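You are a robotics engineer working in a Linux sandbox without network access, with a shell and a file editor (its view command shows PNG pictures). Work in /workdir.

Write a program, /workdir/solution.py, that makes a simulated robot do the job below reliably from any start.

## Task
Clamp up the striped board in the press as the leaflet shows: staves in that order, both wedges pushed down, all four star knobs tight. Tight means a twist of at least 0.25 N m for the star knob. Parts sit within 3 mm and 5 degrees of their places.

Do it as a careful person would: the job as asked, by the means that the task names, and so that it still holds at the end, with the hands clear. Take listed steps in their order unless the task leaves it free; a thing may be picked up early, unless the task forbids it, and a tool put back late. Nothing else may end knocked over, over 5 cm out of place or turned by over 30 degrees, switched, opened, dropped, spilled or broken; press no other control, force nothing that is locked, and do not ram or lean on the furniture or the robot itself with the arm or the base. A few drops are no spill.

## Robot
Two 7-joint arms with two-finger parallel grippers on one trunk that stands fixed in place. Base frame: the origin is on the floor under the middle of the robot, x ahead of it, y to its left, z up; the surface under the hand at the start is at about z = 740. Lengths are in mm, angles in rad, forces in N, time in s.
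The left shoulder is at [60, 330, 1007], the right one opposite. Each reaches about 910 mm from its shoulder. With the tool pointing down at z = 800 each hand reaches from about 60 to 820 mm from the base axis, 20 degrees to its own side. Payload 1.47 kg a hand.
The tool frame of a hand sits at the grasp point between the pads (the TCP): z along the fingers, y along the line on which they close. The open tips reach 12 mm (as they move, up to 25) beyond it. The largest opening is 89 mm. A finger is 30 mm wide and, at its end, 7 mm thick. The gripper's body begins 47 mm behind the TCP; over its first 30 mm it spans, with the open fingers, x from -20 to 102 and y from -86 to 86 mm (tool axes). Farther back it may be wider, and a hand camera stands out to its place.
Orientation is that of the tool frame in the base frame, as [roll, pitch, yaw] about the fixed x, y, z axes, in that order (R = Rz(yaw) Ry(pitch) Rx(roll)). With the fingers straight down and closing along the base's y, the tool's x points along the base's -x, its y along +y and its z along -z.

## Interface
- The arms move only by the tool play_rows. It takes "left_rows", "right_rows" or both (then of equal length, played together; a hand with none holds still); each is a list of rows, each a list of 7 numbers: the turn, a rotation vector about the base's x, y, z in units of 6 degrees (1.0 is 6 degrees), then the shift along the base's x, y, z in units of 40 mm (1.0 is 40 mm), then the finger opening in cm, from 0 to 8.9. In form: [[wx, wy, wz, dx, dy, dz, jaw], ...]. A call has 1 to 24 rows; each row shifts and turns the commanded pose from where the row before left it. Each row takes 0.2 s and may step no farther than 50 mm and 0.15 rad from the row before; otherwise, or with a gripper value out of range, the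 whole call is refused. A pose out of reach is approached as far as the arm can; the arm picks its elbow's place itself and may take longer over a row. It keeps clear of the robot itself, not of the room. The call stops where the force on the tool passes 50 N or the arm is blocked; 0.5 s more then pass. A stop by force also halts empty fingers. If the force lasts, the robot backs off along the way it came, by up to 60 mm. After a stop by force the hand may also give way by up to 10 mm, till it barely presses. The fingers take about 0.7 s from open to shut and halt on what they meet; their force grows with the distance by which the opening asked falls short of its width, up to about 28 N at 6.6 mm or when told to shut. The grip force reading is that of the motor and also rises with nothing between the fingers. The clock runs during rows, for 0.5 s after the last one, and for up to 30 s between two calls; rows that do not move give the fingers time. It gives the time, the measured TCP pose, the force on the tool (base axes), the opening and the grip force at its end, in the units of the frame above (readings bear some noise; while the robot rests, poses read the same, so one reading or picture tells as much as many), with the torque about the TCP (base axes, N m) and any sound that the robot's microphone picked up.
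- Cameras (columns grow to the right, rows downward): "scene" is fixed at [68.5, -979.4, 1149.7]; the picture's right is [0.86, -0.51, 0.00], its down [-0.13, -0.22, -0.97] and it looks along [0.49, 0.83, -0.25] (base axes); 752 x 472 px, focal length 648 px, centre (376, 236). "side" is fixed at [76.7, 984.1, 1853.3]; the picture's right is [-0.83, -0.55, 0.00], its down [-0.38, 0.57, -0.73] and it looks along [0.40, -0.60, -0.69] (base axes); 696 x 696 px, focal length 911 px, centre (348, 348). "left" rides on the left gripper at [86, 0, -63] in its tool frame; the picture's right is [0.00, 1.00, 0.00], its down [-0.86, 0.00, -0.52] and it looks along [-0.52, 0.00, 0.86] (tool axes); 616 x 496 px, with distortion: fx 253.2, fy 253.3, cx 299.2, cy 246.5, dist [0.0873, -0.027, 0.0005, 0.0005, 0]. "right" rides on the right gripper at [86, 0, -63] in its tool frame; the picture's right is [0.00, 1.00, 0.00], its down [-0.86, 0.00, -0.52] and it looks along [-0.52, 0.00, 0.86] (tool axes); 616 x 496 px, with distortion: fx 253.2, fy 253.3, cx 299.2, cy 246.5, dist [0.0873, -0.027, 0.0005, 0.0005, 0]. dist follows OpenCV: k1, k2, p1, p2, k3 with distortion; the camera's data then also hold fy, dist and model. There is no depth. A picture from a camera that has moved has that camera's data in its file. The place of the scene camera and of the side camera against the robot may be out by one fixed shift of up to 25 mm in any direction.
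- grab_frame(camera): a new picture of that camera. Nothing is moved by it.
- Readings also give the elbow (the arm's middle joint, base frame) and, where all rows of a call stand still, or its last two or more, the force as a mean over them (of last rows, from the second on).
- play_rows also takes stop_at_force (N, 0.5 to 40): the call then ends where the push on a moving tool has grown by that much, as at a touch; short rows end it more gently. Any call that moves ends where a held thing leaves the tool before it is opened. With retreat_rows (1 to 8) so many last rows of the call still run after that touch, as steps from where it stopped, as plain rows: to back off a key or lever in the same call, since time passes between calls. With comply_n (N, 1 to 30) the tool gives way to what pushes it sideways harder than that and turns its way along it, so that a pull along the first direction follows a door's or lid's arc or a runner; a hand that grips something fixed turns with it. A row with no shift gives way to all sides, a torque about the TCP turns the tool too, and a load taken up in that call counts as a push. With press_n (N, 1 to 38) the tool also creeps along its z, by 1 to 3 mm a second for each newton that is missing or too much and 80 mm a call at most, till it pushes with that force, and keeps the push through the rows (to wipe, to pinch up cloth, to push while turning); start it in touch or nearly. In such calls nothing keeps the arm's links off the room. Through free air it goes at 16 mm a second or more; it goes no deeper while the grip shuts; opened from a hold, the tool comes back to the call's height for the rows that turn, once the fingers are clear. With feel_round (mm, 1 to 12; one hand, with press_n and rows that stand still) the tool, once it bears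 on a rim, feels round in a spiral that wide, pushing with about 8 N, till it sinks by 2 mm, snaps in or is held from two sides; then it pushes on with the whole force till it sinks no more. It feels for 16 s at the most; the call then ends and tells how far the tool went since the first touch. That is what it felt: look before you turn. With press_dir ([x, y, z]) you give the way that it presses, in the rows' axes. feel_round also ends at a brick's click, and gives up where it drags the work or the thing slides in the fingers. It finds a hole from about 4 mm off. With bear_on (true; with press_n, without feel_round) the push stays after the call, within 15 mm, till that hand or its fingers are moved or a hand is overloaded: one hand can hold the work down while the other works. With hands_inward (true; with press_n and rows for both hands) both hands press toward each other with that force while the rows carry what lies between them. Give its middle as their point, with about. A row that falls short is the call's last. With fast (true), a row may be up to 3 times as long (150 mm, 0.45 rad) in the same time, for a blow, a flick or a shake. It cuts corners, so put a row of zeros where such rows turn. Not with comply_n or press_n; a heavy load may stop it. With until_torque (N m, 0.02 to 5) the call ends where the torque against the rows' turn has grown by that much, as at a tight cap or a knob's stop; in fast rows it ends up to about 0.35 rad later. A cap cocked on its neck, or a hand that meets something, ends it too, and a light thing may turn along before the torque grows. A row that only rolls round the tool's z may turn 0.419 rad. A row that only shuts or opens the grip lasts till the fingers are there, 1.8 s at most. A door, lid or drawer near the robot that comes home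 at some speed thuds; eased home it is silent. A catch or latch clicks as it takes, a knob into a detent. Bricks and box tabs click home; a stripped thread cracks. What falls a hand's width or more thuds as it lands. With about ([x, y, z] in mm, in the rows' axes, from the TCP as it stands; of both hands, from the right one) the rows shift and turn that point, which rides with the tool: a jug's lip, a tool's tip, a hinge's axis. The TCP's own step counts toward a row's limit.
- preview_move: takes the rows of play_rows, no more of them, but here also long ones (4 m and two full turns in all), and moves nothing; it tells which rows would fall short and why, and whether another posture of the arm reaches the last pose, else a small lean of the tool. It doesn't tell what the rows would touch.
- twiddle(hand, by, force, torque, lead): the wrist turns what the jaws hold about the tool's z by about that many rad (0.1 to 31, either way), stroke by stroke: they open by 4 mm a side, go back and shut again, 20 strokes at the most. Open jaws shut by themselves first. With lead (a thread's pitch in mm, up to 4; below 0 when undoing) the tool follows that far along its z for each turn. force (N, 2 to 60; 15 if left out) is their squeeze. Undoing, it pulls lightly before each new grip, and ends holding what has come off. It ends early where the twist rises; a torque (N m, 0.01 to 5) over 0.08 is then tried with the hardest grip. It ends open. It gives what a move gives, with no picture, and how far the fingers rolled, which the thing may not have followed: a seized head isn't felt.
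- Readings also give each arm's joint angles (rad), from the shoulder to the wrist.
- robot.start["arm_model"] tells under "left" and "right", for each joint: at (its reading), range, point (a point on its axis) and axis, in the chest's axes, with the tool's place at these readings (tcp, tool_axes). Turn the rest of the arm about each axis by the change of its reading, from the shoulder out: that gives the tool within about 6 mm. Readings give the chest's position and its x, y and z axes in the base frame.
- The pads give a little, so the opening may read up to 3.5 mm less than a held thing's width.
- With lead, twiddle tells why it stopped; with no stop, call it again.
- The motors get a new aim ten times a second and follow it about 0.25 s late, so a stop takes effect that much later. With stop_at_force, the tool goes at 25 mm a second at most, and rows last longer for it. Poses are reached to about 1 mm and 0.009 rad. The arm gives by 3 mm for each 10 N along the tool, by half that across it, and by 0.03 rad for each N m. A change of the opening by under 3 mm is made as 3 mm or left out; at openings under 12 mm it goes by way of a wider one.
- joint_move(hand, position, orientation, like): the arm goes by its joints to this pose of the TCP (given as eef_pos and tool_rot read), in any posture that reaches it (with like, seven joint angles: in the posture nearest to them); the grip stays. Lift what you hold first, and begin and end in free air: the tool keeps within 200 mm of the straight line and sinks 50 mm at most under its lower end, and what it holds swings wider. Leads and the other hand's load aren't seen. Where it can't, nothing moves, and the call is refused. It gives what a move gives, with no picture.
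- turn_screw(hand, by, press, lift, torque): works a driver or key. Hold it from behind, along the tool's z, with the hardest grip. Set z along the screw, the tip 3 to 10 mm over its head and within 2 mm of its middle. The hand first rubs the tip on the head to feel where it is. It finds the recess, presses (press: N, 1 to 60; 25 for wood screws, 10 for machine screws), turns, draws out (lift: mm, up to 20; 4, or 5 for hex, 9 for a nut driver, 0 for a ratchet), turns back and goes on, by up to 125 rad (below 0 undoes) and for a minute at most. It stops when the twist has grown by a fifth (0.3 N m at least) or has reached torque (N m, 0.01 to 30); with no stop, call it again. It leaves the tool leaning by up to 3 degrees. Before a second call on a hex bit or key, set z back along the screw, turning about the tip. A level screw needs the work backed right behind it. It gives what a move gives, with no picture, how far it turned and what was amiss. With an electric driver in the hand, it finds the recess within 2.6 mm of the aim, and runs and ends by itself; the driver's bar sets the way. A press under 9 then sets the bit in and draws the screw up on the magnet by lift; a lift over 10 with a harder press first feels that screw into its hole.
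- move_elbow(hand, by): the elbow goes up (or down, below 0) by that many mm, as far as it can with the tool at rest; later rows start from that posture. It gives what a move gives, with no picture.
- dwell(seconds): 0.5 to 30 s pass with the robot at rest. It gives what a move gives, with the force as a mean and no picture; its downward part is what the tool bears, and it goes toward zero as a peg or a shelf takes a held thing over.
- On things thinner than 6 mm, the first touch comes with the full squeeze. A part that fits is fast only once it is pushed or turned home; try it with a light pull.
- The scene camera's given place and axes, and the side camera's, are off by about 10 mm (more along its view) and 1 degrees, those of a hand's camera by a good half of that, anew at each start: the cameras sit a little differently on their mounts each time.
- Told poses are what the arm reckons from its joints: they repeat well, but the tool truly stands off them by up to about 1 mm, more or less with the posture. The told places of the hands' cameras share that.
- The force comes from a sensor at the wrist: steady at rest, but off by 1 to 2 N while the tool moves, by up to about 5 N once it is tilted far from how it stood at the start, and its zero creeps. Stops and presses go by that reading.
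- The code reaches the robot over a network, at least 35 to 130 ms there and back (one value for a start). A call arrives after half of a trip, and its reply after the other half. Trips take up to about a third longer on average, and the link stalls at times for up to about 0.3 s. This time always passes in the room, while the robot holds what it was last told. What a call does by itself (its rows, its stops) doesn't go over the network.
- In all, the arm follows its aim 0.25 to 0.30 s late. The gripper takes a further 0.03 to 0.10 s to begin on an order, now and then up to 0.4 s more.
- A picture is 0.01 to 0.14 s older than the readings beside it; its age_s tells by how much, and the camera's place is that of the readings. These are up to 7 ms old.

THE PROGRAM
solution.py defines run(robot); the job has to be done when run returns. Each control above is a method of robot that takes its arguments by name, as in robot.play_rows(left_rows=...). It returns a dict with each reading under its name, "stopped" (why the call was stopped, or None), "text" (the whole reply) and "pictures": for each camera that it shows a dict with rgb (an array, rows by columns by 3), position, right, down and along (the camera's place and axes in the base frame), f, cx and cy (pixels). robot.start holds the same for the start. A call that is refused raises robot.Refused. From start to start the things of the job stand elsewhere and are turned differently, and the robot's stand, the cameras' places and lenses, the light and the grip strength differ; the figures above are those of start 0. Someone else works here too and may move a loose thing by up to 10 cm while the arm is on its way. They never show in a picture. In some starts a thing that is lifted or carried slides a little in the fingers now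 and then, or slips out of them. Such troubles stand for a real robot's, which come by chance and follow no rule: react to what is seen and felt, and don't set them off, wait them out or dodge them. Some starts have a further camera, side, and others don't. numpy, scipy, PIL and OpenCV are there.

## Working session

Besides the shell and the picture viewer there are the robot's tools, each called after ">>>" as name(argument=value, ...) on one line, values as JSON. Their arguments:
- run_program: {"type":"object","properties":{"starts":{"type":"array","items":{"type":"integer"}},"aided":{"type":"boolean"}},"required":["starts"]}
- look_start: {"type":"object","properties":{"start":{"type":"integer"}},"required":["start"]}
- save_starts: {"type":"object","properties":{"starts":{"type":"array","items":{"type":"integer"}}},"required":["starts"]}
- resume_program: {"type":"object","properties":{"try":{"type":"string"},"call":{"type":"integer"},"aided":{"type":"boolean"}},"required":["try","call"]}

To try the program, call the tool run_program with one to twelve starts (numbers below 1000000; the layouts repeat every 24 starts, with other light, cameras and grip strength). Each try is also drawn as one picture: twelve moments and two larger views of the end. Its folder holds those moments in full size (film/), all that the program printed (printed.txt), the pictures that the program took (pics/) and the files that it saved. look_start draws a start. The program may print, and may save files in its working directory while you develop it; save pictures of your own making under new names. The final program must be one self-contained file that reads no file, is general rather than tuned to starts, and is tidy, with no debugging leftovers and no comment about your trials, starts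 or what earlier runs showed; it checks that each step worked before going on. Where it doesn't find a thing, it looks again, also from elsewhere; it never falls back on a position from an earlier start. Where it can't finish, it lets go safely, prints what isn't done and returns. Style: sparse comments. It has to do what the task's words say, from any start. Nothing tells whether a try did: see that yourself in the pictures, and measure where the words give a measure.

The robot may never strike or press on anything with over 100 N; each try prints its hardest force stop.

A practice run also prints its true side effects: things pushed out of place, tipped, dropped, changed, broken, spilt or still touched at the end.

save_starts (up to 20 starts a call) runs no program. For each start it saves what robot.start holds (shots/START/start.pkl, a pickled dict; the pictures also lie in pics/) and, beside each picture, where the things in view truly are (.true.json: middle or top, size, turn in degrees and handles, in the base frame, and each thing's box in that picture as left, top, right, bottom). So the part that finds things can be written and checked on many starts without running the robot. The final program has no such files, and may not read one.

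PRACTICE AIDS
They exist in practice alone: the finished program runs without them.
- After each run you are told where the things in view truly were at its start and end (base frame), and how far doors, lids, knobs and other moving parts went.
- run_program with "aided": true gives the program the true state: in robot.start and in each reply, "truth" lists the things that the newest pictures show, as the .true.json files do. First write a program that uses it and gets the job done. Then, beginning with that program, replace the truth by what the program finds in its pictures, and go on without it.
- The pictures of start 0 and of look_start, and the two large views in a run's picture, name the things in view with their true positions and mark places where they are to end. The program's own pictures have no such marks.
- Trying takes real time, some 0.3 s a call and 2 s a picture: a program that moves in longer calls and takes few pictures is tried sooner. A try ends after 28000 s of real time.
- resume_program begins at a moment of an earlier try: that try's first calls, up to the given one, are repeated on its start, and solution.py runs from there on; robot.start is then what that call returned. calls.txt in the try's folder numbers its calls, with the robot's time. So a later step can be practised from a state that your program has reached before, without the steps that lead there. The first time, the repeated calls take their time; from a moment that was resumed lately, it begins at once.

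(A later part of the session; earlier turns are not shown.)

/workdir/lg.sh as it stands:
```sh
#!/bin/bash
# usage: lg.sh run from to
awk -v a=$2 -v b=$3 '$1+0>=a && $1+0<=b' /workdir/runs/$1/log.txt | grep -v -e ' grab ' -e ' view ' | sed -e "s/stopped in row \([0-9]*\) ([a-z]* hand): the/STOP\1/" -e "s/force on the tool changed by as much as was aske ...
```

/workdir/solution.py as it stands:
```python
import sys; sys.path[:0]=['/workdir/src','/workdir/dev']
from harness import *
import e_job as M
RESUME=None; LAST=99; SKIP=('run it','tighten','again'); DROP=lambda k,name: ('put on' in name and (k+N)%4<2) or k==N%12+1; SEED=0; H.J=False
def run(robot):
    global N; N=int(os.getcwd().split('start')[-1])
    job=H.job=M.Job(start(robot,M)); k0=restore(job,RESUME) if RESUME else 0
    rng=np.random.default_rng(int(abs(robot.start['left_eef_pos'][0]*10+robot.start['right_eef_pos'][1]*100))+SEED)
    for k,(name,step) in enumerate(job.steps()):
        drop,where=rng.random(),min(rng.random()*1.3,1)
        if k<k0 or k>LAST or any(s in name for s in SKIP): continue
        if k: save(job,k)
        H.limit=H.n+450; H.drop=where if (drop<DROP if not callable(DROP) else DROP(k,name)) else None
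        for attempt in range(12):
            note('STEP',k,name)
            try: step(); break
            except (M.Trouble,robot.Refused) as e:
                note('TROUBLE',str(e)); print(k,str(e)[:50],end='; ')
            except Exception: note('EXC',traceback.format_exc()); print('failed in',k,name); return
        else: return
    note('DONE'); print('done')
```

```bash
cd /workdir; cp tmp/solution_v5.py solution.py; grep -n -e 'STEP 7' -e 'FORCED' -e located -e TROUBLE -e found -e dropped runs/041_start378/log.txt | sed -n 1,60p | cut -c1-170 | tail -45; ls runs/041_start378/v*.jpg | tail -14 | tr '\n' ' '
```

```text
64:  34   62.5 found knob 0.71 <657.9 -223.6 771.0 | 0.0 0.0 26.3> 0.58
187: 105  179.9 TROUBLE the fingers did not close on the padauk
189: 105  179.9 dropped padauk <492.8 444.7 751.0 | 0.0 0.0 79.7>
203: 115  191.6 located padauk 0.94 <566.6 481.7 751.6 y-100.5 t0.0>
397: 233  365.3 STEP 7 lay stave 7 (walnut)
421: 247  386.0 FORCED DROP 15
423: 249  391.5 TROUBLE the walnut slipped out
424: 249  391.5 STEP 7 lay stave 7 (walnut)
425: 249  391.5 dropped walnut <582.4 99.5 805.2 | -0.1 -0.1 -90.0>
439: 259  403.3 located walnut 0.85 <582.2 99.1 770.6 | 0.0 0.0 -90.1>
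473: 279  436.3 TROUBLE the walnut cannot be reached
474: 279  436.3 STEP 7 lay stave 7 (walnut)
475: 279  436.3 dropped walnut <582.2 99.1 770.6 | 0.0 0.0 -90.1>
489: 289  449.5 located walnut 0.85 <582.4 99.1 770.1 | 0.0 0.0 -90.0>
491: 289  449.5 TROUBLE the walnut cannot be reached
492: 289  449.5 STEP 7 lay stave 7 (walnut)
493: 289  449.5 dropped walnut <582.4 99.1 770.1 | 0.0 0.0 -90.0>
506: 298  463.4 located walnut 0.88 <582.4 99.0 769.1 | 0.0 0.0 -90.1>
508: 298  463.4 TROUBLE the walnut cannot be reached
509: 298  463.4 STEP 7 lay stave 7 (walnut)
510: 298  463.4 dropped walnut <582.4 99.0 769.1 | 0.0 0.0 -90.1>
523: 307  477.9 located walnut 0.86 <582.1 99.2 770.1 | 0.0 0.0 -90.1>
525: 307  477.9 TROUBLE the walnut cannot be reached
526: 307  477.9 STEP 7 lay stave 7 (walnut)
527: 307  477.9 dropped walnut <582.1 99.2 770.1 | 0.0 0.0 -90.1>
540: 316  492.0 located walnut 0.81 <584.8 99.5 771.5 y89.9 t12.4>
542: 316  492.0 TROUBLE the walnut cannot be reached
543: 316  492.0 STEP 7 lay stave 7 (walnut)
544: 316  492.0 dropped walnut <584.8 99.5 771.5 y89.9 t12.4>
557: 325  506.4 located walnut 0.86 <582.3 99.1 770.4 | 0.0 0.0 -90.0>
559: 325  506.4 TROUBLE the walnut cannot be reached
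560: 325  506.4 STEP 7 lay stave 7 (walnut)
561: 325  506.4 dropped walnut <582.3 99.1 770.4 | 0.0 0.0 -90.0>
574: 334  520.6 located walnut 0.85 <582.3 99.1 770.6 | -0.0 0.0 -90.0>
576: 334  520.6 TROUBLE the walnut cannot be reached
577: 334  520.6 STEP 7 lay stave 7 (walnut)
578: 334  520.6 dropped walnut <582.3 99.1 770.6 | -0.0 0.0 -90.0>
591: 343  534.9 located walnut 0.81 <584.9 99.4 770.8 y89.9 t12.5>
593: 343  534.9 TROUBLE the walnut cannot be reached
594: 343  534.9 STEP 7 lay stave 7 (walnut)
595: 343  534.9 dropped walnut <584.9 99.4 770.8 y89.9 t12.5>
608: 352  549.1 located walnut 0.76 <582.5 99.2 770.3 y-90.1 t0.0>
610: 352  549.1 TROUBLE the walnut cannot be reached
611: 352  549.1 STEP 7 lay stave 7 (walnut)
612: 352  549.1 dropped walnut <582.5 99.2 770.3 y-90.1 t0.0>
runs/041_start378/v0238.jpg runs/041_start378/v0259.jpg runs/041_start378/v0263.jpg runs/041_start378/v0274.jpg runs/041_start378/v0289.jpg runs/041_start378/v0298.jpg runs/041_start378/v0307.jpg runs/041_start378/v0316.jpg runs/041_start378/v0325.jpg runs/041_start378/v0334.jpg runs/041_start378/v0343.jpg runs/041_start378/v0352.jpg runs/041_start378/v0361.jpg runs/041_start378/v0370.jpg 
```

```bash
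cd /workdir; awk '/STEP 22/{f=1} f' runs/041_start371/log.txt | grep -e FORCED -e located -e TROUBLE -e ' found' -e ' plan' -e ' gap' -e ' update' -e ' drag' -e ' hold' | cut -c1-190 | head -70
```

```text
 652  998.7 plan left knob True 1.07 <430.0 60.0 751.0 | 0.0 0.0 108.5> <429.7 59.1 769.2 y68.5 t4.0> 58.00 <745.3 195.0 828.0 | 0.0 0.0 0.0>
 657 1012.1 update knob 0.82 <430.1 60.7 751.0 | 0.0 0.0 109.4> [0.1 0.7 0. ]
 664 1020.5 gap 36.90 38.00
 666 1022.8 FORCED DROP 5
 668 1026.4 TROUBLE the knob slipped out
 678 1037.4 located knob 0.81 <615.8 137.9 793.8 | 20.2 40.7 35.1>
 678 1037.4 plan left knob False -0.66 <615.8 137.9 793.8 | 20.2 40.7 35.1> <622.9 138.6 822.8 y5.7 t20.0> 58.00 <430.0 60.0 751.0 | 0.0 0.0 0.0>
 682 1047.2 update knob 0.76 <616.3 138.2 793.8 | 20.2 40.7 35.6> [0.6 0.3 0. ]
 687 1053.9 gap 37.20 38.00
 689 1056.3 TROUBLE the knob slipped out
 698 1067.3 located knob 0.80 <604.3 122.4 794.6 | 33.2 35.0 -55.9>
 698 1067.3 plan right knob False 5.70 <604.3 122.4 794.6 | 33.2 35.0 -55.9> <599.3 103.1 825.2 y75.4 t45.0> 58.00 <430.0 60.0 751.0 | 0.0 0.0 0.0>
 702 1082.6 update knob 0.79 <603.7 122.4 794.6 | 33.2 35.0 -56.4> [-0.7 -0.   0. ]
 709 1090.2 gap 0.00 38.00
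 711 1092.9 TROUBLE the fingers did not close on the knob
 721 1111.3 located knob 0.82 <603.9 122.4 795.1 | -22.2 42.5 -135.5>
 721 1111.3 plan right knob False 6.56 <603.9 122.4 795.1 | -22.2 42.5 -135.5> <599.0 103.1 824.5 y75.7 t45.0> 58.00 <430.0 60.0 751.0 | 0.0 0.0 0.0>
 725 1124.9 update knob 0.79 <603.5 122.4 795.1 | -22.2 42.5 -135.7> [-0.3 -0.   0. ]
 732 1132.6 gap 0.00 38.00
 734 1135.3 TROUBLE the fingers did not close on the knob
 744 1154.0 located knob 0.80 <603.9 123.4 795.0 | 33.2 35.6 -55.8>
 744 1154.0 plan right knob False 5.75 <603.9 123.4 795.0 | 33.2 35.6 -55.8> <599.0 104.1 825.8 y75.8 t45.0> 58.00 <430.0 60.0 751.0 | 0.0 0.0 0.0>
 748 1168.5 update knob 0.78 <603.2 123.3 795.0 | 33.2 35.6 -56.2> [-0.8 -0.1  0. ]
 754 1175.5 gap 0.00 38.00
 756 1178.2 TROUBLE the fingers did not close on the knob
 768 1198.7 located knob 0.82 <604.0 123.3 794.6 | 33.6 35.5 -56.0>
 768 1198.7 plan right knob False 7.71 <604.0 123.3 794.6 | 33.6 35.5 -56.0> <598.9 104.0 825.4 y75.1 t45.0> 58.00 <430.0 60.0 751.0 | 0.0 0.0 0.0>
 773 1214.4 update knob 0.77 <603.4 123.1 794.6 | 33.6 35.5 -55.8> [-0.6 -0.2  0. ]
 778 1220.4 gap 0.00 38.00
 780 1223.0 TROUBLE the fingers did not close on the knob
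 792 1243.7 located knob 0.80 <604.0 123.1 794.7 | 33.4 35.9 -55.9>
 792 1243.7 plan right knob False 5.76 <604.0 123.1 794.7 | 33.4 35.9 -55.9> <599.0 103.7 825.5 y75.7 t45.0> 58.00 <430.0 60.0 751.0 | 0.0 0.0 0.0>
 797 1259.1 update knob 0.78 <603.4 122.7 794.7 | 33.4 35.9 -56.1> [-0.6 -0.4  0. ]
 802 1265.1 gap 0.00 38.00
 804 1267.7 TROUBLE the fingers did not close on the knob
 815 1287.3 located knob 0.82 <603.9 123.1 794.7 | 33.0 35.9 -56.3>
 815 1287.3 plan right knob False 6.07 <603.9 123.1 794.7 | 33.0 35.9 -56.3> <599.0 103.8 825.4 y75.7 t45.0> 58.00 <430.0 60.0 751.0 | 0.0 0.0 0.0>
 820 1302.8 update knob 0.77 <603.4 123.0 794.7 | 33.0 35.9 -56.6> [-0.5 -0.1  0. ]
 825 1309.0 gap 0.00 38.00
 827 1312.0 TROUBLE the fingers did not close on the knob
 838 1331.9 located knob 0.81 <604.0 122.7 794.7 | 34.2 35.3 -55.7>
 838 1331.9 plan right knob False 6.40 <604.0 122.7 794.7 | 34.2 35.3 -55.7> <598.7 103.5 825.5 y74.6 t45.0> 58.00 <430.0 60.0 751.0 | 0.0 0.0 0.0>
 843 1347.3 update knob 0.79 <603.6 122.4 794.7 | 34.2 35.3 -55.9> [-0.4 -0.4  0. ]
 848 1353.4 gap 0.00 38.00
 850 1356.1 TROUBLE the fingers did not close on the knob
 861 1375.7 located knob 0.80 <604.2 122.8 793.9 | -20.6 40.3 -134.5>
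 861 1375.7 plan right knob False 13.03 <604.2 122.8 793.9 | -20.6 40.3 -134.5> <599.3 103.7 822.8 y75.6 t45.0> 58.00 <430.0 60.0 751.0 | 0.0 0.0 0.0>
 866 1390.8 update knob 0.79 <603.8 122.6 793.9 | -20.6 40.3 -135.1> [-0.5 -0.3  0. ]
 870 1396.0 gap 0.00 38.00
 872 1398.7 TROUBLE the fingers did not close on the knob
 883 1418.2 located knob 0.82 <604.2 128.6 794.2 | 32.3 34.4 -65.4>
 883 1418.2 plan left knob False 9.75 <604.2 128.6 794.2 | 32.3 34.4 -65.4> <603.0 125.8 809.3 y-25.4 t0.0> 56.00 <430.0 60.0 754.4 | 32.3 34.4 30.0>
 887 1428.6 update knob 0.69 <604.0 128.6 794.2 | 32.3 34.4 -64.2> [-0.2  0.   0. ]
 891 1433.7 gap 21.90 35.03
 896 1440.2 hold 0.00 <0.0 0.0 0.0 | 0.0 0.0 -0.0> 0.00 <0.0 0.0 0.0 | 0.0 0.0 -0.0> slid
 913 1460.3 located knob 0.81 <433.2 59.6 759.5 | 89.3 54.1 75.8>
 913 1460.3 plan left knob False 4.96 <433.2 59.6 759.5 | 89.3 54.1 75.8> <433.4 59.6 771.8 y75.8 t0.0> 44.00 <430.0 60.0 757.8 | 89.3 54.1 60.0>
 918 1475.2 update knob 0.77 <433.4 61.0 759.5 | 89.3 54.1 76.1> [0.2 1.4 0. ]
 923 1481.3 gap 21.90 22.79
 928 1485.4 hold 0.79 <-0.6 -1.0 0.0 | 0.0 0.0 3.6> 0.85 <-0.6 -1.4 0.1 | 0.1 0.2 4.7> 
 944 1504.6 located knob 0.80 <429.9 59.4 758.3 | -93.6 76.3 -123.2>
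 944 1504.6 plan left knob False 5.30 <429.9 59.4 758.3 | -93.6 76.3 -123.2> <430.2 59.6 769.9 y-123.2 t0.0> 44.00 <430.0 60.0 758.8 | -93.6 76.3 60.0>
 948 1515.3 update knob 0.84 <429.7 59.3 758.3 | -93.6 76.3 -123.7> [-0.2 -0.1  0. ]
 953 1521.2 gap 21.90 23.64
 960 1531.5 hold 0.68 <-0.9 -0.8 -0.0 | -0.0 0.0 -0.6> 0.75 <-1.3 -1.6 -0.4 | 0.0 -0.0 0.3> 
 979 1561.3 located knob 0.81 <430.7 58.9 758.0 | -97.7 79.0 53.3>
 979 1561.3 plan right knob False 5.76 <430.7 58.9 758.0 | -97.7 79.0 53.3> <416.1 67.1 779.4 y150.9 t20.0> 58.00 <430.0 60.0 751.0 | 0.0 0.0 0.0>
 984 1579.6 update knob 0.81 <430.5 58.5 758.0 | -97.7 79.0 50.7> [-0.2 -0.4  0. ]
 991 1587.8 gap 36.30 38.00
 996 1594.1 hold 0.76 <-1.2 0.3 0.0 | 0.0 0.0 -2.2> 0.69 <-1.5 0.2 0.6 | 0.1 -0.5 -0.0> 
```

```bash
cd /workdir; python - <<'E'
import cv2,numpy as np
a=[cv2.imread(f'runs/041_start371/v{n:04d}.jpg') for n in (698,702)]+[cv2.imread(f'runs/041_start378/v{n:04d}.jpg') for n in (259,289)]
m=np.vstack([np.hstack(a[:2]),np.hstack(a[2:])]); cv2.imwrite('tmp/a.png',cv2.resize(m,None,fx=.8,fy=.8,interpolation=cv2.INTER_AREA))
E
./lg.sh 041_start371 698 711 | cut -c1-150; ./lg.sh 041_start378 259 280 | grep -v ' \. ' | cut -c1-170
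```

```text
 698 1067.3 located knob 0.80 <604.3 122.4 794.6 | 33.2 35.0 -55.9>
 698 1067.3 plan right knob False 5.70 <604.3 122.4 794.6 | 33.2 35.0 -55.9> <599.3 103.1 825.2 y75.4 t45.0> 58.00 <430.0 60.0 751.0 | 0.0 0.0 0.0>
 698 1067.3 travel left 1000.00 0 <410.0 610.0 1000.0 y34.4 t0.0>
 699 1076.8 . l 21 <410.0 609.9 1000.3 y34.4 t0.0> F [0.3 0.2 0. ] T -0.02 0.03 0.00 g 88.8 
 699 1076.8 travel right 1000.00 0 <593.1 79.2 912.0 y75.4 t45.0>
 700 1081.8 . r 22 <593.2 79.9 912.9 y75.8 t45.6> F [-0.5 1.4 1.2] T -0.25 -0.01 -0.10 g 88.8 
 701 1082.6 . r 1 <593.2 79.1 912.1 y75.8 t45.5> F [-0.3 1.3 0.7] T -0.21 -0.01 -0.07 g 88.8 
 702 1082.6 update knob 0.79 <603.7 122.4 794.6 | 33.2 35.0 -56.4> [-0.7 -0. 0. ]
 703 1083.7 . r 2 <599.2 103.8 876.0 y75.7 t45.5> F [-0.3 1.1 1.3] T -0.25 -0.01 -0.08 g 57.9 
 704 1084.7 . r 2 <599.0 103.6 859.6 y75.7 t45.5> F [-0.3 0.7 1.4] T -0.21 0.00 -0.06 g 57.9 
 705 1085.4 . r 1 <598.6 102.3 858.9 y75.2 t44.8> F [0. 0.8 1.5] T -0.26 0.04 -0.03 g 57.9 
 706 1086.2 . r 1 <598.6 104.1 858.8 y75.2 t44.8> F [-0.6 1.2 1. ] T -0.23 -0.03 -0.10 g 57.9 
 707 1087.0 . r 1 <598.6 103.6 859.1 y75.6 t45.1> F [-0.3 0.7 1.2] T -0.20 -0.01 -0.07 g 57.9 
 707 1087.0 settle [-0.1 0.5 -0.1] [0.5 0.4 0.7]
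 708 1089.0 . r 7 <598.8 102.9 825.0 y75.5 t45.2> F [-0.2 0.9 0.8] T -0.17 -0.01 -0.04 g 57.9 {'saf': 6} 
 709 1090.2 . r 1 <598.7 102.8 825.0 y75.5 t45.1> F [-0.6 1.1 0.8] T -0.19 -0.05 -0.10 g 0.0 
 709 1090.2 gap 0.00 38.00
 710 1091.5 . r 1 <598.9 102.8 825.1 y75.5 t45.2> F [-0.6 1.2 0.7] T -0.20 -0.05 -0.10 g 58.5 
 711 1092.9 . r 4 <598.5 102.8 884.8 y75.5 t45.1> F [0. 1.1 0.9] T -0.22 0.02 -0.04 g 58.5 
 711 1092.9 TROUBLE the fingers did not close on the knob
 711 1092.9 STEP 22 put on a back knob
 711 1092.9 dropped knob <603.7 122.4 794.6 | 33.2 35.0 -56.4>
 711 1092.9 travel right 1000.00 0 <410.0 -610.0 1000.0 y-34.4 t0.0>
 259 403.3 located walnut 0.85 <582.2 99.1 770.6 | 0.0 0.0 -90.1>
 259 403.3 plan right bar True 1.42 <406.8 -12.3 751.0 | 0.0 0.0 153.3> <385.3 -1.5 768.9 y153.3 t0.0> 52.00 <430.0 60.0 751.0 | 0.0 0.0 90.0>
 259 403.3 travel right 910.00 0 <385.3 -1.5 865.9 y153.3 t0.0>
 263 415.6 update bar 0.97 <407.2 -11.8 751.0 | 0.0 0.0 153.6> [0.4 0.4 0. ]
 267 419.7 settle [0.1 0. 0.1] [0.2 0.2 0.1]
 269 423.5 gap 30.10 30.00
 270 424.8 travel right 828.40 0 <430.0 83.4 828.4 y90.0 t0.1>
 274 429.1 hold 0.92 <0.0 0.1 -0.0 | 0.0 0.0 0.2> 0.91 <-0.0 -0.1 0.9 | 0.0 -0.2 0.1> 
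 274 429.1 local press 0.80 303.13 <0.3 -0.9 0.0 | 0.0 0.0 -0.2>
 276 431.1 settle [-0.2 0. -0.1] [0.2 0. 0.2]
 277 434.0 lower [-0. -0.2 2.1]
 279 436.3 TROUBLE the walnut cannot be reached
 279 436.3 STEP 7 lay stave 7 (walnut)
 279 436.3 dropped walnut <582.2 99.1 770.6 | 0.0 0.0 -90.1>
 279 436.3 travel right 910.00 0 <551.3 73.8 910.0 y109.4 t15.0>
```

View /workdir/tmp/a.png

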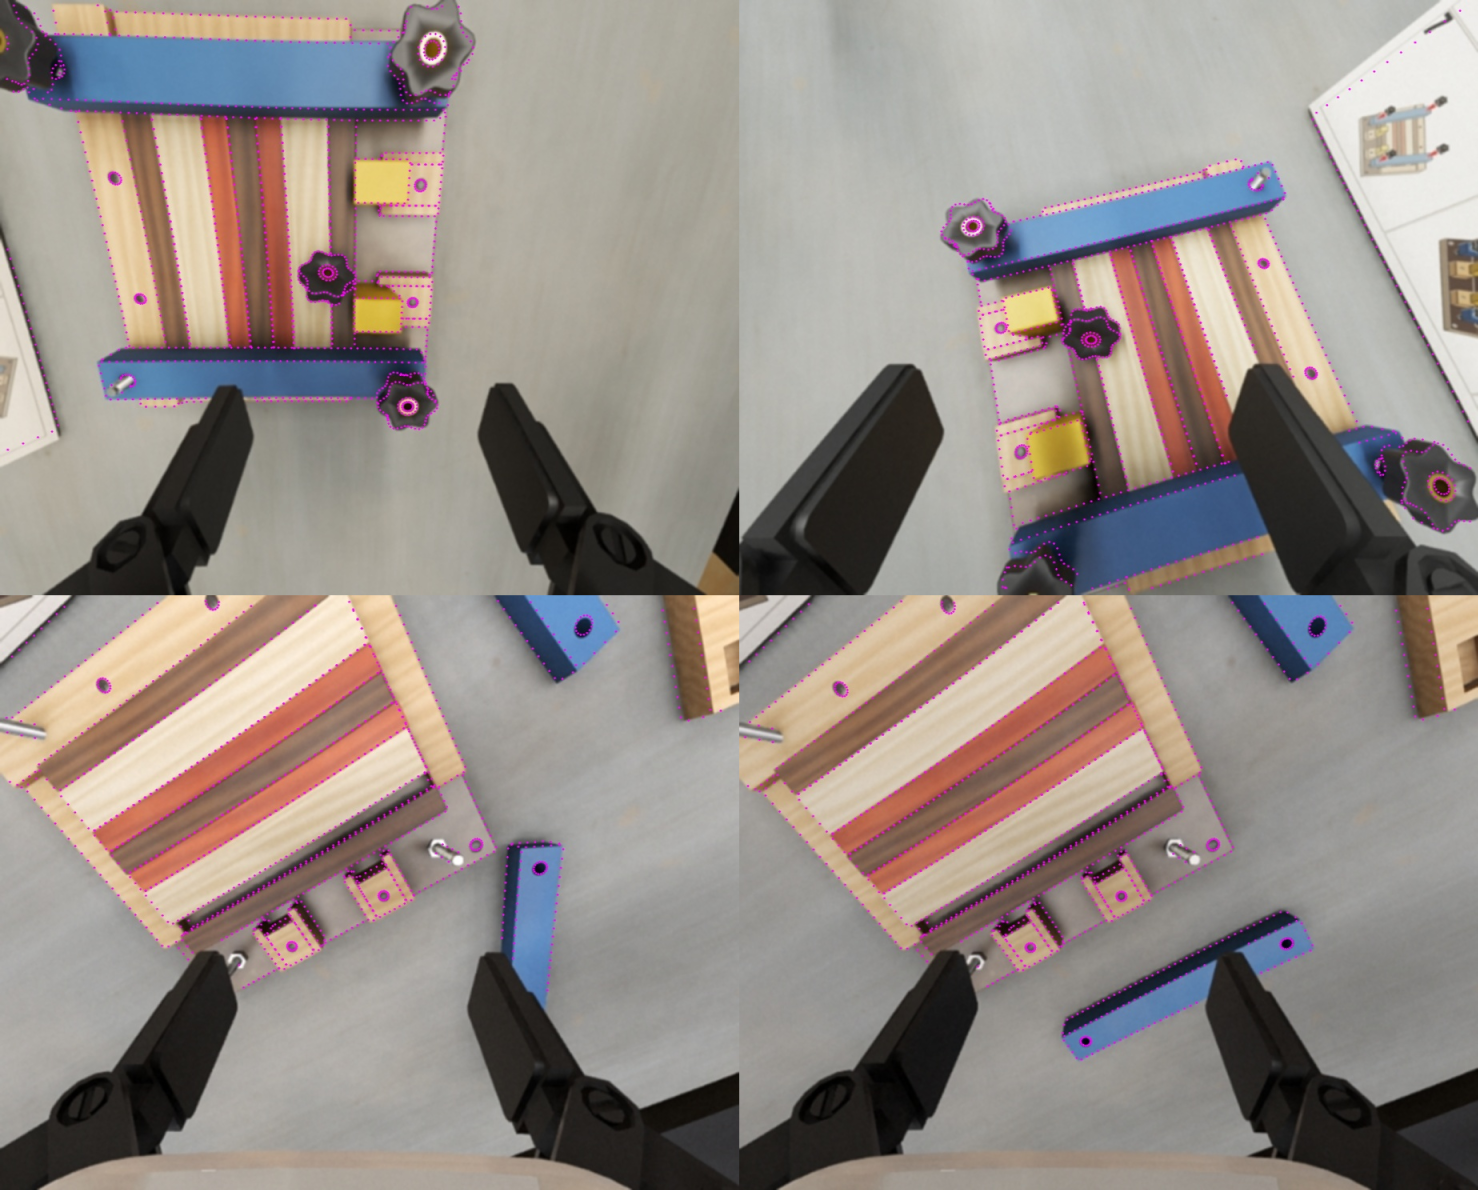

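```bash
cd /workdir; awk '/STEP 5/{f=1} /STEP 6/{f=0} f' runs/041_start362/log.txt | grep -e FORCED -e located -e TROUBLE -e ' found' -e ' plan' -e ' gap' -e ' drag' -e confirm -e pushed -e ' update' | cut -c1-190 | head -60; echo; awk '/STEP 1 /{f=1} /STEP 2/{f=0} f' runs/041_start360/log.txt | grep -e FORCED -e located -e TROUBLE -e ' found' -e ' plan' -e ' gap' -e ' drag' | cut -c1-190 | head -30; sed -n '/^def press_shape/,/^def knob_shape/p' src/a_geo.py
```

```text
 227  351.2 plan left padauk True 1.90 <430.0 240.0 751.0 | 0.0 0.0 90.0> <430.0 216.0 768.9 y-90.0 t0.0> 38.00 <629.7 50.3 769.0 | 0.0 0.0 90.0>
 231  356.8 update walnut 0.94 <333.4 235.2 751.0 | 0.0 0.0 99.9> [ 0.2 -2.2  0. ]
 231  356.8 update padauk 0.96 <429.9 240.0 751.0 | 0.0 0.0 89.9> [-0.1 -0.   0. ]
 236  362.6 gap 16.10 16.00
 253  387.5 pushed -0.25 [-0.3  0.1  0.5]
 257  390.4 confirm padauk 0.72 0.80 [-1.2  2.3 -3. ] 0.05
 257  390.4 TROUBLE the padauk is not in its place
 267  402.5 located padauk 0.83 <640.3 72.3 768.8 | 0.0 0.0 -90.1>
 267  402.5 drag left padauk <640.3 72.3 768.8 | 0.0 0.0 -90.1> <638.6 72.1 808.4 y6.1 t35.0> 0 [  0.3 140.    0. ]
 270  435.4 update padauk 0.91 <639.5 51.0 768.8 | -0.0 0.0 -90.1> [ -0.8 -21.2   0. ]
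 270  435.4 drag right padauk <639.5 51.0 768.8 | -0.0 0.0 -90.1> <642.7 51.2 808.3 y3.3 t25.0> 0 [-30.    0.1   0. ]
 274  447.6 update padauk 0.92 <639.8 50.5 768.8 | 0.0 0.0 -90.2> [ 0.3 -0.5  0. ]
 281  457.8 plan right padauk True 1.90 <610.0 50.0 768.8 | 0.0 0.0 -90.2> <610.1 74.0 786.7 y89.8 t0.0> 38.00 <629.7 50.3 769.0 | 0.0 0.0 90.0>
 285  464.6 update padauk 0.00 <610.0 50.0 768.8 | 0.0 0.0 -90.2> [0. 0. 0.]
 295  476.7 located padauk 0.94 <639.7 51.2 770.8 | -0.0 0.0 -90.2>
 295  476.7 drag left padauk <639.7 51.2 770.8 | -0.0 0.0 -90.2> <647.3 51.8 809.5 y4.3 t16.0> 0 [-30.    0.1   0. ]
 300  492.5 update padauk 0.77 <640.5 51.1 770.8 | 0.0 0.0 -90.0> [ 0.9 -0.1  0. ]
 309  503.8 plan left padauk True 1.90 <610.5 51.6 770.8 | 0.0 0.0 -90.0> <610.5 27.6 788.7 y-90.0 t0.0> 38.00 <629.7 50.3 769.0 | 0.0 0.0 90.0>
 313  509.2 update padauk 0.00 <610.5 51.6 770.8 | 0.0 0.0 -90.0> [0. 0. 0.]
 322  519.8 located padauk 0.91 <640.4 51.4 769.2 | 0.0 0.0 -90.0>
 322  519.8 drag left padauk <640.4 51.4 769.2 | 0.0 0.0 -90.0> <643.6 51.6 808.8 y4.4 t25.0> 0 [  -0.1 -140.     0. ]
 325  547.0 update padauk 0.88 <640.1 51.4 769.2 | 0.0 0.0 -89.7> [-0.3  0.   0. ]
 331  556.0 drag left padauk <639.6 37.2 769.2 | 0.0 0.0 -89.7> <642.8 37.3 808.8 y3.2 t25.0> 0 [   0.7 -140.     0. ]
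 335  581.1 update padauk 0.90 <639.7 51.8 769.2 | 0.0 0.0 -89.7> [ 0.1 14.6  0. ]
 335  581.1 drag left padauk <639.7 51.8 769.2 | 0.0 0.0 -89.7> <642.9 52.1 808.8 y4.4 t25.0> 0 [   0.6 -140.     0. ]
 338  605.0 update padauk 0.90 <639.8 51.6 769.2 | 0.0 0.0 -89.7> [ 0.2 -0.2  0. ]
 345  614.6 drag left padauk <640.8 41.6 769.2 | 0.0 0.0 -89.7> <644.0 41.8 808.8 y3.6 t25.0> 0 [ -0.7 140.    0. ]
 349  637.3 update padauk 0.88 <639.9 51.6 769.2 | 0.0 0.0 -89.7> [-0.9 10.   0. ]
 349  637.3 drag right padauk <639.9 51.6 769.2 | 0.0 0.0 -89.7> <643.1 51.7 808.8 y3.3 t25.0> 0 [   0.8 -140.     0. ]
 353  667.2 update padauk 0.92 <639.1 51.7 769.2 | 0.0 0.0 -90.1> [-0.7  0.1  0. ]
 362  683.2 plan right padauk True 1.90 <638.4 -87.6 769.2 | 0.0 0.0 -90.1> <638.4 -111.6 787.1 y-90.1 t0.0> 38.00 <629.7 50.3 769.0 | 0.0 0.0 90.0>
 366  688.5 update bar 0.93 <715.8 -175.7 751.0 | 0.0 0.0 -0.6> [-1.3  0.2  0. ]
 366  688.5 update padauk 0.78 <639.8 19.2 769.2 | 0.0 0.0 -90.0> [  1.3 106.8   0. ]
 366  688.5 drag left padauk <639.8 19.2 769.2 | 0.0 0.0 -90.0> <643.0 19.3 808.8 y1.8 t25.0> 0 [ -0.1 -90.    0. ]
 370  720.8 update padauk 0.90 <639.8 48.6 769.2 | 0.0 0.0 -89.7> [-0.  29.4  0. ]
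 370  720.8 drag left padauk <639.8 48.6 769.2 | 0.0 0.0 -89.7> <643.0 48.8 808.8 y4.1 t25.0> 0 [   0.7 -140.     0. ]
 373  743.9 update padauk 0.90 <639.9 48.7 769.2 | 0.0 0.0 -89.8> [0.1 0.1 0. ]
 382  754.5 drag left padauk <641.0 41.6 769.2 | 0.0 0.0 -89.8> <639.2 41.5 808.9 y3.6 t35.0> 0 [ -0.6 140.    0. ]
 386  776.5 update padauk 0.94 <639.8 50.1 769.2 | 0.0 0.0 -89.9> [-1.2  8.5  0. ]
 386  776.5 TROUBLE no padauk could be picked up

  34   62.4 plan left walnut True 2.70 <708.0 430.0 751.0 | 0.0 0.0 83.4> <710.7 453.9 769.0 y83.4 t0.0> 40.00 <709.7 100.1 769.0 | 0.0 0.0 90.0>
  44   93.9 gap 18.10 18.00
  47   97.9 FORCED DROP 10
  49  103.0 TROUBLE the walnut slipped out
  59  115.2 located walnut 0.93 <689.8 99.9 767.7 | 90.0 -0.0 -85.1>
  59  115.2 plan right walnut False 14.32 <689.8 99.9 767.7 | 90.0 -0.0 -85.1> <692.7 65.7 792.3 y-85.1 t20.0> 34.00 <460.0 60.0 850.0 | 90.0 90.0 0.0>
  70  139.8 gap 22.00 22.00
  81  155.8 plan right walnut False 11.31 <460.0 60.0 850.0 | 90.0 -90.0 0.0> <460.0 37.4 855.1 y90.0 t70.0> 38.00 <370.0 150.0 751.0 | 0.0 0.0 120.0>
  90  169.2 gap 18.10 18.00
  96  180.9 TROUBLE the hand fell short
 101  189.8 TROUBLE the hand fell short
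 121  218.5 located walnut 0.88 <369.8 150.4 754.3 y120.1 t0.0>
 121  218.5 plan left walnut True 2.70 <658.5 419.3 751.0 | 0.0 0.0 90.9> <658.1 443.3 769.0 y90.9 t0.0> 40.00 <709.7 100.1 769.0 | 0.0 0.0 90.0>
 132  239.8 TROUBLE the fingers met something on their way down
 142  251.3 located walnut 0.95 <701.3 370.6 751.0 | 0.0 0.0 91.1>
 142  251.3 plan left walnut True 1.90 <701.3 370.6 751.0 | 0.0 0.0 91.1> <700.9 394.6 769.0 y91.1 t0.0> 40.00 <709.7 100.1 769.0 | 0.0 0.0 90.0>
 151  268.6 gap 18.10 18.00
def press_shape():
    s = Shape().box(-208, 30, -135, 135, 0, BED).box(0, 30, -135, 135, BED, 36)
    for side, slot, stud_y in zip((-1, 1), SLOTS, BAR_Y):
        s.box(-142, 0, side * 112, side * 135, BED, 30)
        s.box(-204, -172, slot - 13, slot + 13, BED, 38)
        for cheek in (-1, 1):
            s.box(-204, -163.6, slot + cheek * 13, slot + cheek * 20, BED, 38)
        for x, foot in zip(STUD_X, (36, 25)):
            s.rod(x, stud_y, 4, foot, STUD_TOP - 1, weights=(0, 1, 0))
        s.room(STUD_X[1] - 7, STUD_X[1] + 7, stud_y - 7, stud_y + 7, BED, 25)
        s.mark(circle(-190.3, slot, 38, 3.8)).mark(circle(15, slot, 36, 3.8)).mark(circle(-196, side * 123, BED, 4.5))
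    return s


def stick_shape(length, width, holes=()):
    s = Shape().box(-length / 2, length / 2, -width / 2, width / 2, -11, 11)
    for x in holes:
        for face in (-1, 1):
            s.mark(circle(x, 0, 11 * face, 5), (0, 0, face))
    return s


def wedge_shape():
    """Its upright face looks along x."""
    foot = [(-6, -12, -25), (16, -12, -25), (16, 12, -25), (-6, 12, -25)]
    top = [(-16, -12, 25), (16, -12, 25), (16, 12, 25), (-16, 12, 25)]
    return Shape().prism(foot, top, weights=(1, 1, 1)).room(-16, 16, -12, 12, -25, 25)


def knob_shape():
```

```bash
cd /workdir; grep -n '^def \|^class ' src/b_vis.py; sed -n '/^def judge(/,/^def find_parts/p' src/b_vis.py | head -60; sed -n '/^def likely_poses/,$p' src/b_vis.py
```

```text
9:def slopes(layer, blur):
13:class Eye:
20:class View:
114:def hidden(solids, eye, X):
124:def edge_points(shape, view, to_camera, others):
155:def nearest_edges(view, uv, tangent, reach):
173:def fit_edges(shapes, views, to_cameras, sigma, reaches, others=(), seeds=None):
211:def refit(kind, pose, views, others=(), sigma=ON_TABLE, reaches=(8, 6, 4, 3, 2), axes=np.eye(3)):
220:def colour_map(views, name, z, kind=None, known=()):
232:def ground_cells(points):
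238:def footprint(kind, pose, grow=0):
243:def height_map(things):
252:def sample(layer, places, border):
256:def on_grid(layer, X, border):
260:def height_over(ground, X):
264:def stencil(patches, yaw):
278:def matches(layer, patches, yaws, count, least, apart):
299:def fit_press(guesses, views):
311:def close_by(pose):
316:def find_press(views, near=None):
323:def calibrate(views, seen):
342:def find_table(views, press):
352:def find_leaflet(views, press):
361:def colour_match(kind, pose, views, others):
377:def dark_outline(kind, pose, views):
389:def judge(kind, guesses, views, others, ground=None, **options):
404:def judge_on_table(kind, guesses, views, others):
420:def showing(views, points, count=3):
432:def views_of(kind, pose, views):
437:def likely_places(kind, views, area, others, z, count):
451:def find_parts(kind, views, area, others, count):
473:def likely_poses(kind, views, others, table, near, radius):
517:def knob_poses(views, point, ground):
538:def locate(kind, views, others, table, near, radius):
def judge(kind, guesses, views, others, ground=None, **options):
    """Fits each guess and returns the best: (merit from 0 to 1, pose)."""
    best = (0.0, guesses[0])
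    for guess in guesses:
        pose, support, amount = refit(kind, guess, views, others, **options)
        if amount > 6 and support > 0.3:
            # On a dark ground a knob has no dark outline, and only its edges tell.
            looks = max(dark_outline(kind, pose, views), support - 0.55) if kind is KNOB else colour_match(kind, pose, views, others)
            merit = 0.6 * support + 0.4 * looks
            if ground is not None:
                merit -= 0.3 * ramp(height_over(ground, apply(pose, kind.corners)).min(), -3, -9)
            best = max(best, (merit, pose), key=lambda pair: pair[0])
    return best


def judge_on_table(kind, guesses, views, others):
    """The long edges of a stick or a wedge fit anywhere along it, so the best fit is tried against others further along."""
    merit, pose = judge(kind, guesses, views, others)
    rivals = []
    if kind is WEDGE and merit > 0.15:
        rivals = [([pose @ flat(d, 0, 0, yaw) for d in (-8, 0, 8)], margin) for yaw, margin in ((0, 0), (pi, 0.06))]
    elif kind.long and 0.15 < merit < 0.92:
        along = sorted((pose @ flat(d, 0, 0) for d in range(-104, 105, 8)), key=lambda guess: -colour_match(kind, guess, views, others))
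        rivals = [(along[:5], 0.04)]
    for guesses, margin in rivals:
        rival = judge(kind, guesses, views, others)
        if rival[0] > merit + margin:
            merit, pose = rival
    return merit, pose


def showing(views, points, count=3):
    """The views that show a point, or several, best."""
    def worth(view, point):
        X = apply(inv(view.pose), point)
        u, v = view.pixels(X).astype(int)
        height, width = view.free.shape
        return X[2] / (X @ X) if X[2] > 0 and 10 < u < width - 10 and 10 < v < height - 10 and view.free[v, u] else 0

    worths = {view: sum(worth(view, point) for point in np.atleast_2d(points)) for view in views}
    return [view for view in sorted(views, key=worths.get, reverse=True)[:count] if worths[view]]


def views_of(kind, pose, views):
    """The views that show a thing's middle or, failing that, a stick's ends."""
    return showing(views, pose[:3, 3]) or showing(views, apply(pose, np.outer((-80, 80), (kind.long, 0, 0))))


def likely_places(kind, views, area, others, z, count):
    """Places (x, y, yaw) where the kind's colour makes its shape, if its top is at the height z."""
    length, width, _ = 2 * kind.half
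    name = "pine" if kind is HOLDER else kind.name
    if kind is KNOB:
        rings = [(21, 28, 0, 0, -1), (7.5, 15, 0, 0, 1), (0, 5.5, 0, 0, -10)]
        return [place for view in views
                for place in matches(colour_map([view], name, z, kind, others) * area, rings, [None], count + 2, 0.35, (20, 20))]
    patches = [(-length / 2 - 10, length / 2 + 10, -width / 2 - 10, width / 2 + 10, -1),
               (-length / 2, length / 2, -width / 2, width / 2, 1)]
    yaws = rad(np.arange(0, 180, 4)) if length > 100 else [0]
    return matches(colour_map(views, name, z, kind, others) * area, patches, yaws, count + 3, 0.12, (length * 0.75, width * 0.75))
def likely_poses(kind, views, others, table, near, radius):
    """Poses of any orientation about a point in which the thing's surface has its colour in all views, the best first."""
    rng, hull = np.random.default_rng(0), ConvexHull(kind.corners)
    faces = kind.corners[hull.simplices]
    areas = norm(np.cross(faces[:, 1] - faces[:, 0], faces[:, 2] - faces[:, 0]), axis=1)
    chosen = rng.choice(len(faces), 90, p=areas / areas.sum())
    skin, normals = np.einsum("nk,nkj->nj", rng.dirichlet([0.5] * 3, 90), faces[chosen]), hull.equations[chosen, :3]
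    heights, unknown = height_map(others), 0.35
    under, beside = cv2.erode(heights, np.ones((3, 3), np.uint8)), cv2.dilate(heights, np.ones((9, 9), np.uint8))
    beyond = 1 - cv2.dilate(np.float32(table), np.ones((33, 33), np.uint8))
    layers = [cv2.GaussianBlur(np.where(view.free > view.lookalikes(kind, others), view.colour(kind.name), unknown), (0, 0), 1.5)
              for view in views]

    def fitness(X):
        colours = [sample(layer, view.pixels(apply(inv(view.pose), X)), unknown) for view, layer in zip(views, layers)]
        return np.mean(colours, 0) - ramp(height_over(under, X), -1, -8)

    def score(R, p):
        X, weight = skin @ R.transpose(0, 2, 1) + p[:, None], 0.4 + np.maximum(R[:, 2] @ normals.T, 0)
        floating = np.maximum(*(height_over(beside, X[:, end * skin[:, 0] * kind.long >= 0]).min(1) for end in (-1, 1)))
        return (fitness(X) * weight).sum(1) / weight.sum(1) - 0.5 * ramp(floating, 4, 40) - on_grid(beyond, p, 1)

    seeds = rng.uniform((near[0] - radius, near[1] - radius, TABLE + 5), (near[0] + radius, near[1] + radius, TABLE + 95), (400, 500, 3))
    p = seeds.reshape(-1, 3)[np.argsort(on_grid(beyond, seeds, 1) - fitness(seeds), axis=None)[:2000]]
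    angles = rng.uniform(-pi, pi, (len(p), 3)) * (1, 0.04 if kind.long else 0.5, 1)
    R = Rotation.from_euler("xyz", angles).as_matrix()
    best = score(R, p)
    for size, keep in ((8, 800), (5, 500), (3, 300), (2, 200), (1, 200)):
        for _ in range(14):
            steps = rng.normal(0, size, (2, len(p), 3)) * (rng.random((2, len(p), 3)) < 0.4)
            p2 = p + np.einsum("nij,nj->ni", R, steps[0] * (3 if kind.long else 1, 1, 1))
            R2 = R @ rotv(steps[1] / np.maximum(np.roll(kind.half, 1), np.roll(kind.half, 2)))
            new = score(R2, p2)
            better = new > best
            R[better], p[better], best[better] = R2[better], p2[better], new[better]
        order = np.argsort(-best)[:keep]
        R, p, best = R[order], p[order], best[order]
    poses = []
    for pose in map(frame, R[best > 0.45], p[best > 0.45]):
        if not any(np.less(kind.apart(pose, other), (8, 0.4)).all() for other in poses):
            poses.append(pose)
    return poses


def knob_poses(views, point, ground):
    """Poses about a point in which a knob's outline is dark against what lies behind it: [(score, pose)]."""
    shifts = np.array(list(product(np.arange(-15, 16, 1.5), repeat=3)))
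    windows = []
    for view in showing(views, point):
        to_camera = inv(view.pose)
        u, v = middle = view.pixels(apply(to_camera, point)).astype(int)
        window = np.pad(view.brightening(), ((80, 80), (80, 80), (0, 0)))[v:v + 161, u:u + 161]
        offsets = np.clip(view.pixels(apply(to_camera, point + shifts)) - middle + 32.5, 0, 64).astype(int)
        windows.append((view, to_camera, middle, window, tuple(offsets.T[::-1])))
    guesses, above = [], height_over(ground, point + shifts)
    for n, spin in product(range(150) if windows else (), (0, pi / 6)):
        pose = flat(*point, 2.4 * n) @ turned(0, np.arccos(1 - n / 74.5), 0) @ flat(0, 0, 0, spin)
        score = -0.3 * ramp(above + (KNOB.corners @ pose[2, :3]).min(), -3, -9)
        for view, to_camera, middle, window, offsets in windows:
            rim = -slopes(view.outline(KNOB.shape.corners, to_camera @ pose, middle - 48, (97, 97)), 1)
            score += cv2.matchTemplate(window, rim / (norm(rim, axis=2).sum() + 1), cv2.TM_CCORR)[offsets] / len(windows)
        guesses.append((score.max(), frame(p=shifts[score.argmax()]) @ pose))
    return guesses


def locate(kind, views, others, table, near, radius):
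    """Finds a thing that may lie any way on the table or on top of others. Returns (merit, pose)."""
    guesses, points = likely_poses(kind, views, others, table, near, radius), []
    ground = cv2.erode(height_map(others), np.ones((5, 5), np.uint8))
    if kind is KNOB:
        for pose in guesses:
            points += [pose[:3, 3]] * all(norm(pose[:3, 3] - point) > 18 for point in points)
        scored = [guess for point in points[:5] for guess in knob_poses(views, point, ground)]
        guesses = [pose for _, pose in sorted(scored, key=lambda guess: -guess[0])]
        guesses[18:18] = [flat(*point, spin) for point in points[:2] for spin in (0, pi / 9, 2 * pi / 9)]
    if not guesses:
        return 0.0, None
    options = dict(ground=ground, sigma=(6, 6, 6, 20, 20, 20), reaches=(5, 4, 3, 2) if kind is KNOB else (8, 6, 5, 4, 3, 2))
    pose = judge(kind, guesses[:24], views, others, **options)[1]
    turns = [np.eye(4), turned(pi / 2, 0, 0)]
    if not kind.long:
        turns = [turned(*w) for w in Rotation.create_group("O").as_rotvec()]
    if kind is KNOB:
        turns = [flat(0, 0, z) @ turned(flip, 0, 0) for z, flip in ((0, 0), (0, pi), (10.5, pi))]
    merit, pose = judge(kind, [pose @ turn for turn in turns], views, others, **options)
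    level = judge(kind, [levelled(pose)], views, others, ground, sigma=(4, 4, 4, 0, 0, 10), reaches=(5, 4, 3, 2))
    return level if level[0] > merit - 0.03 and difference(level[1], pose)[1] < 0.25 else (merit, pose)
```

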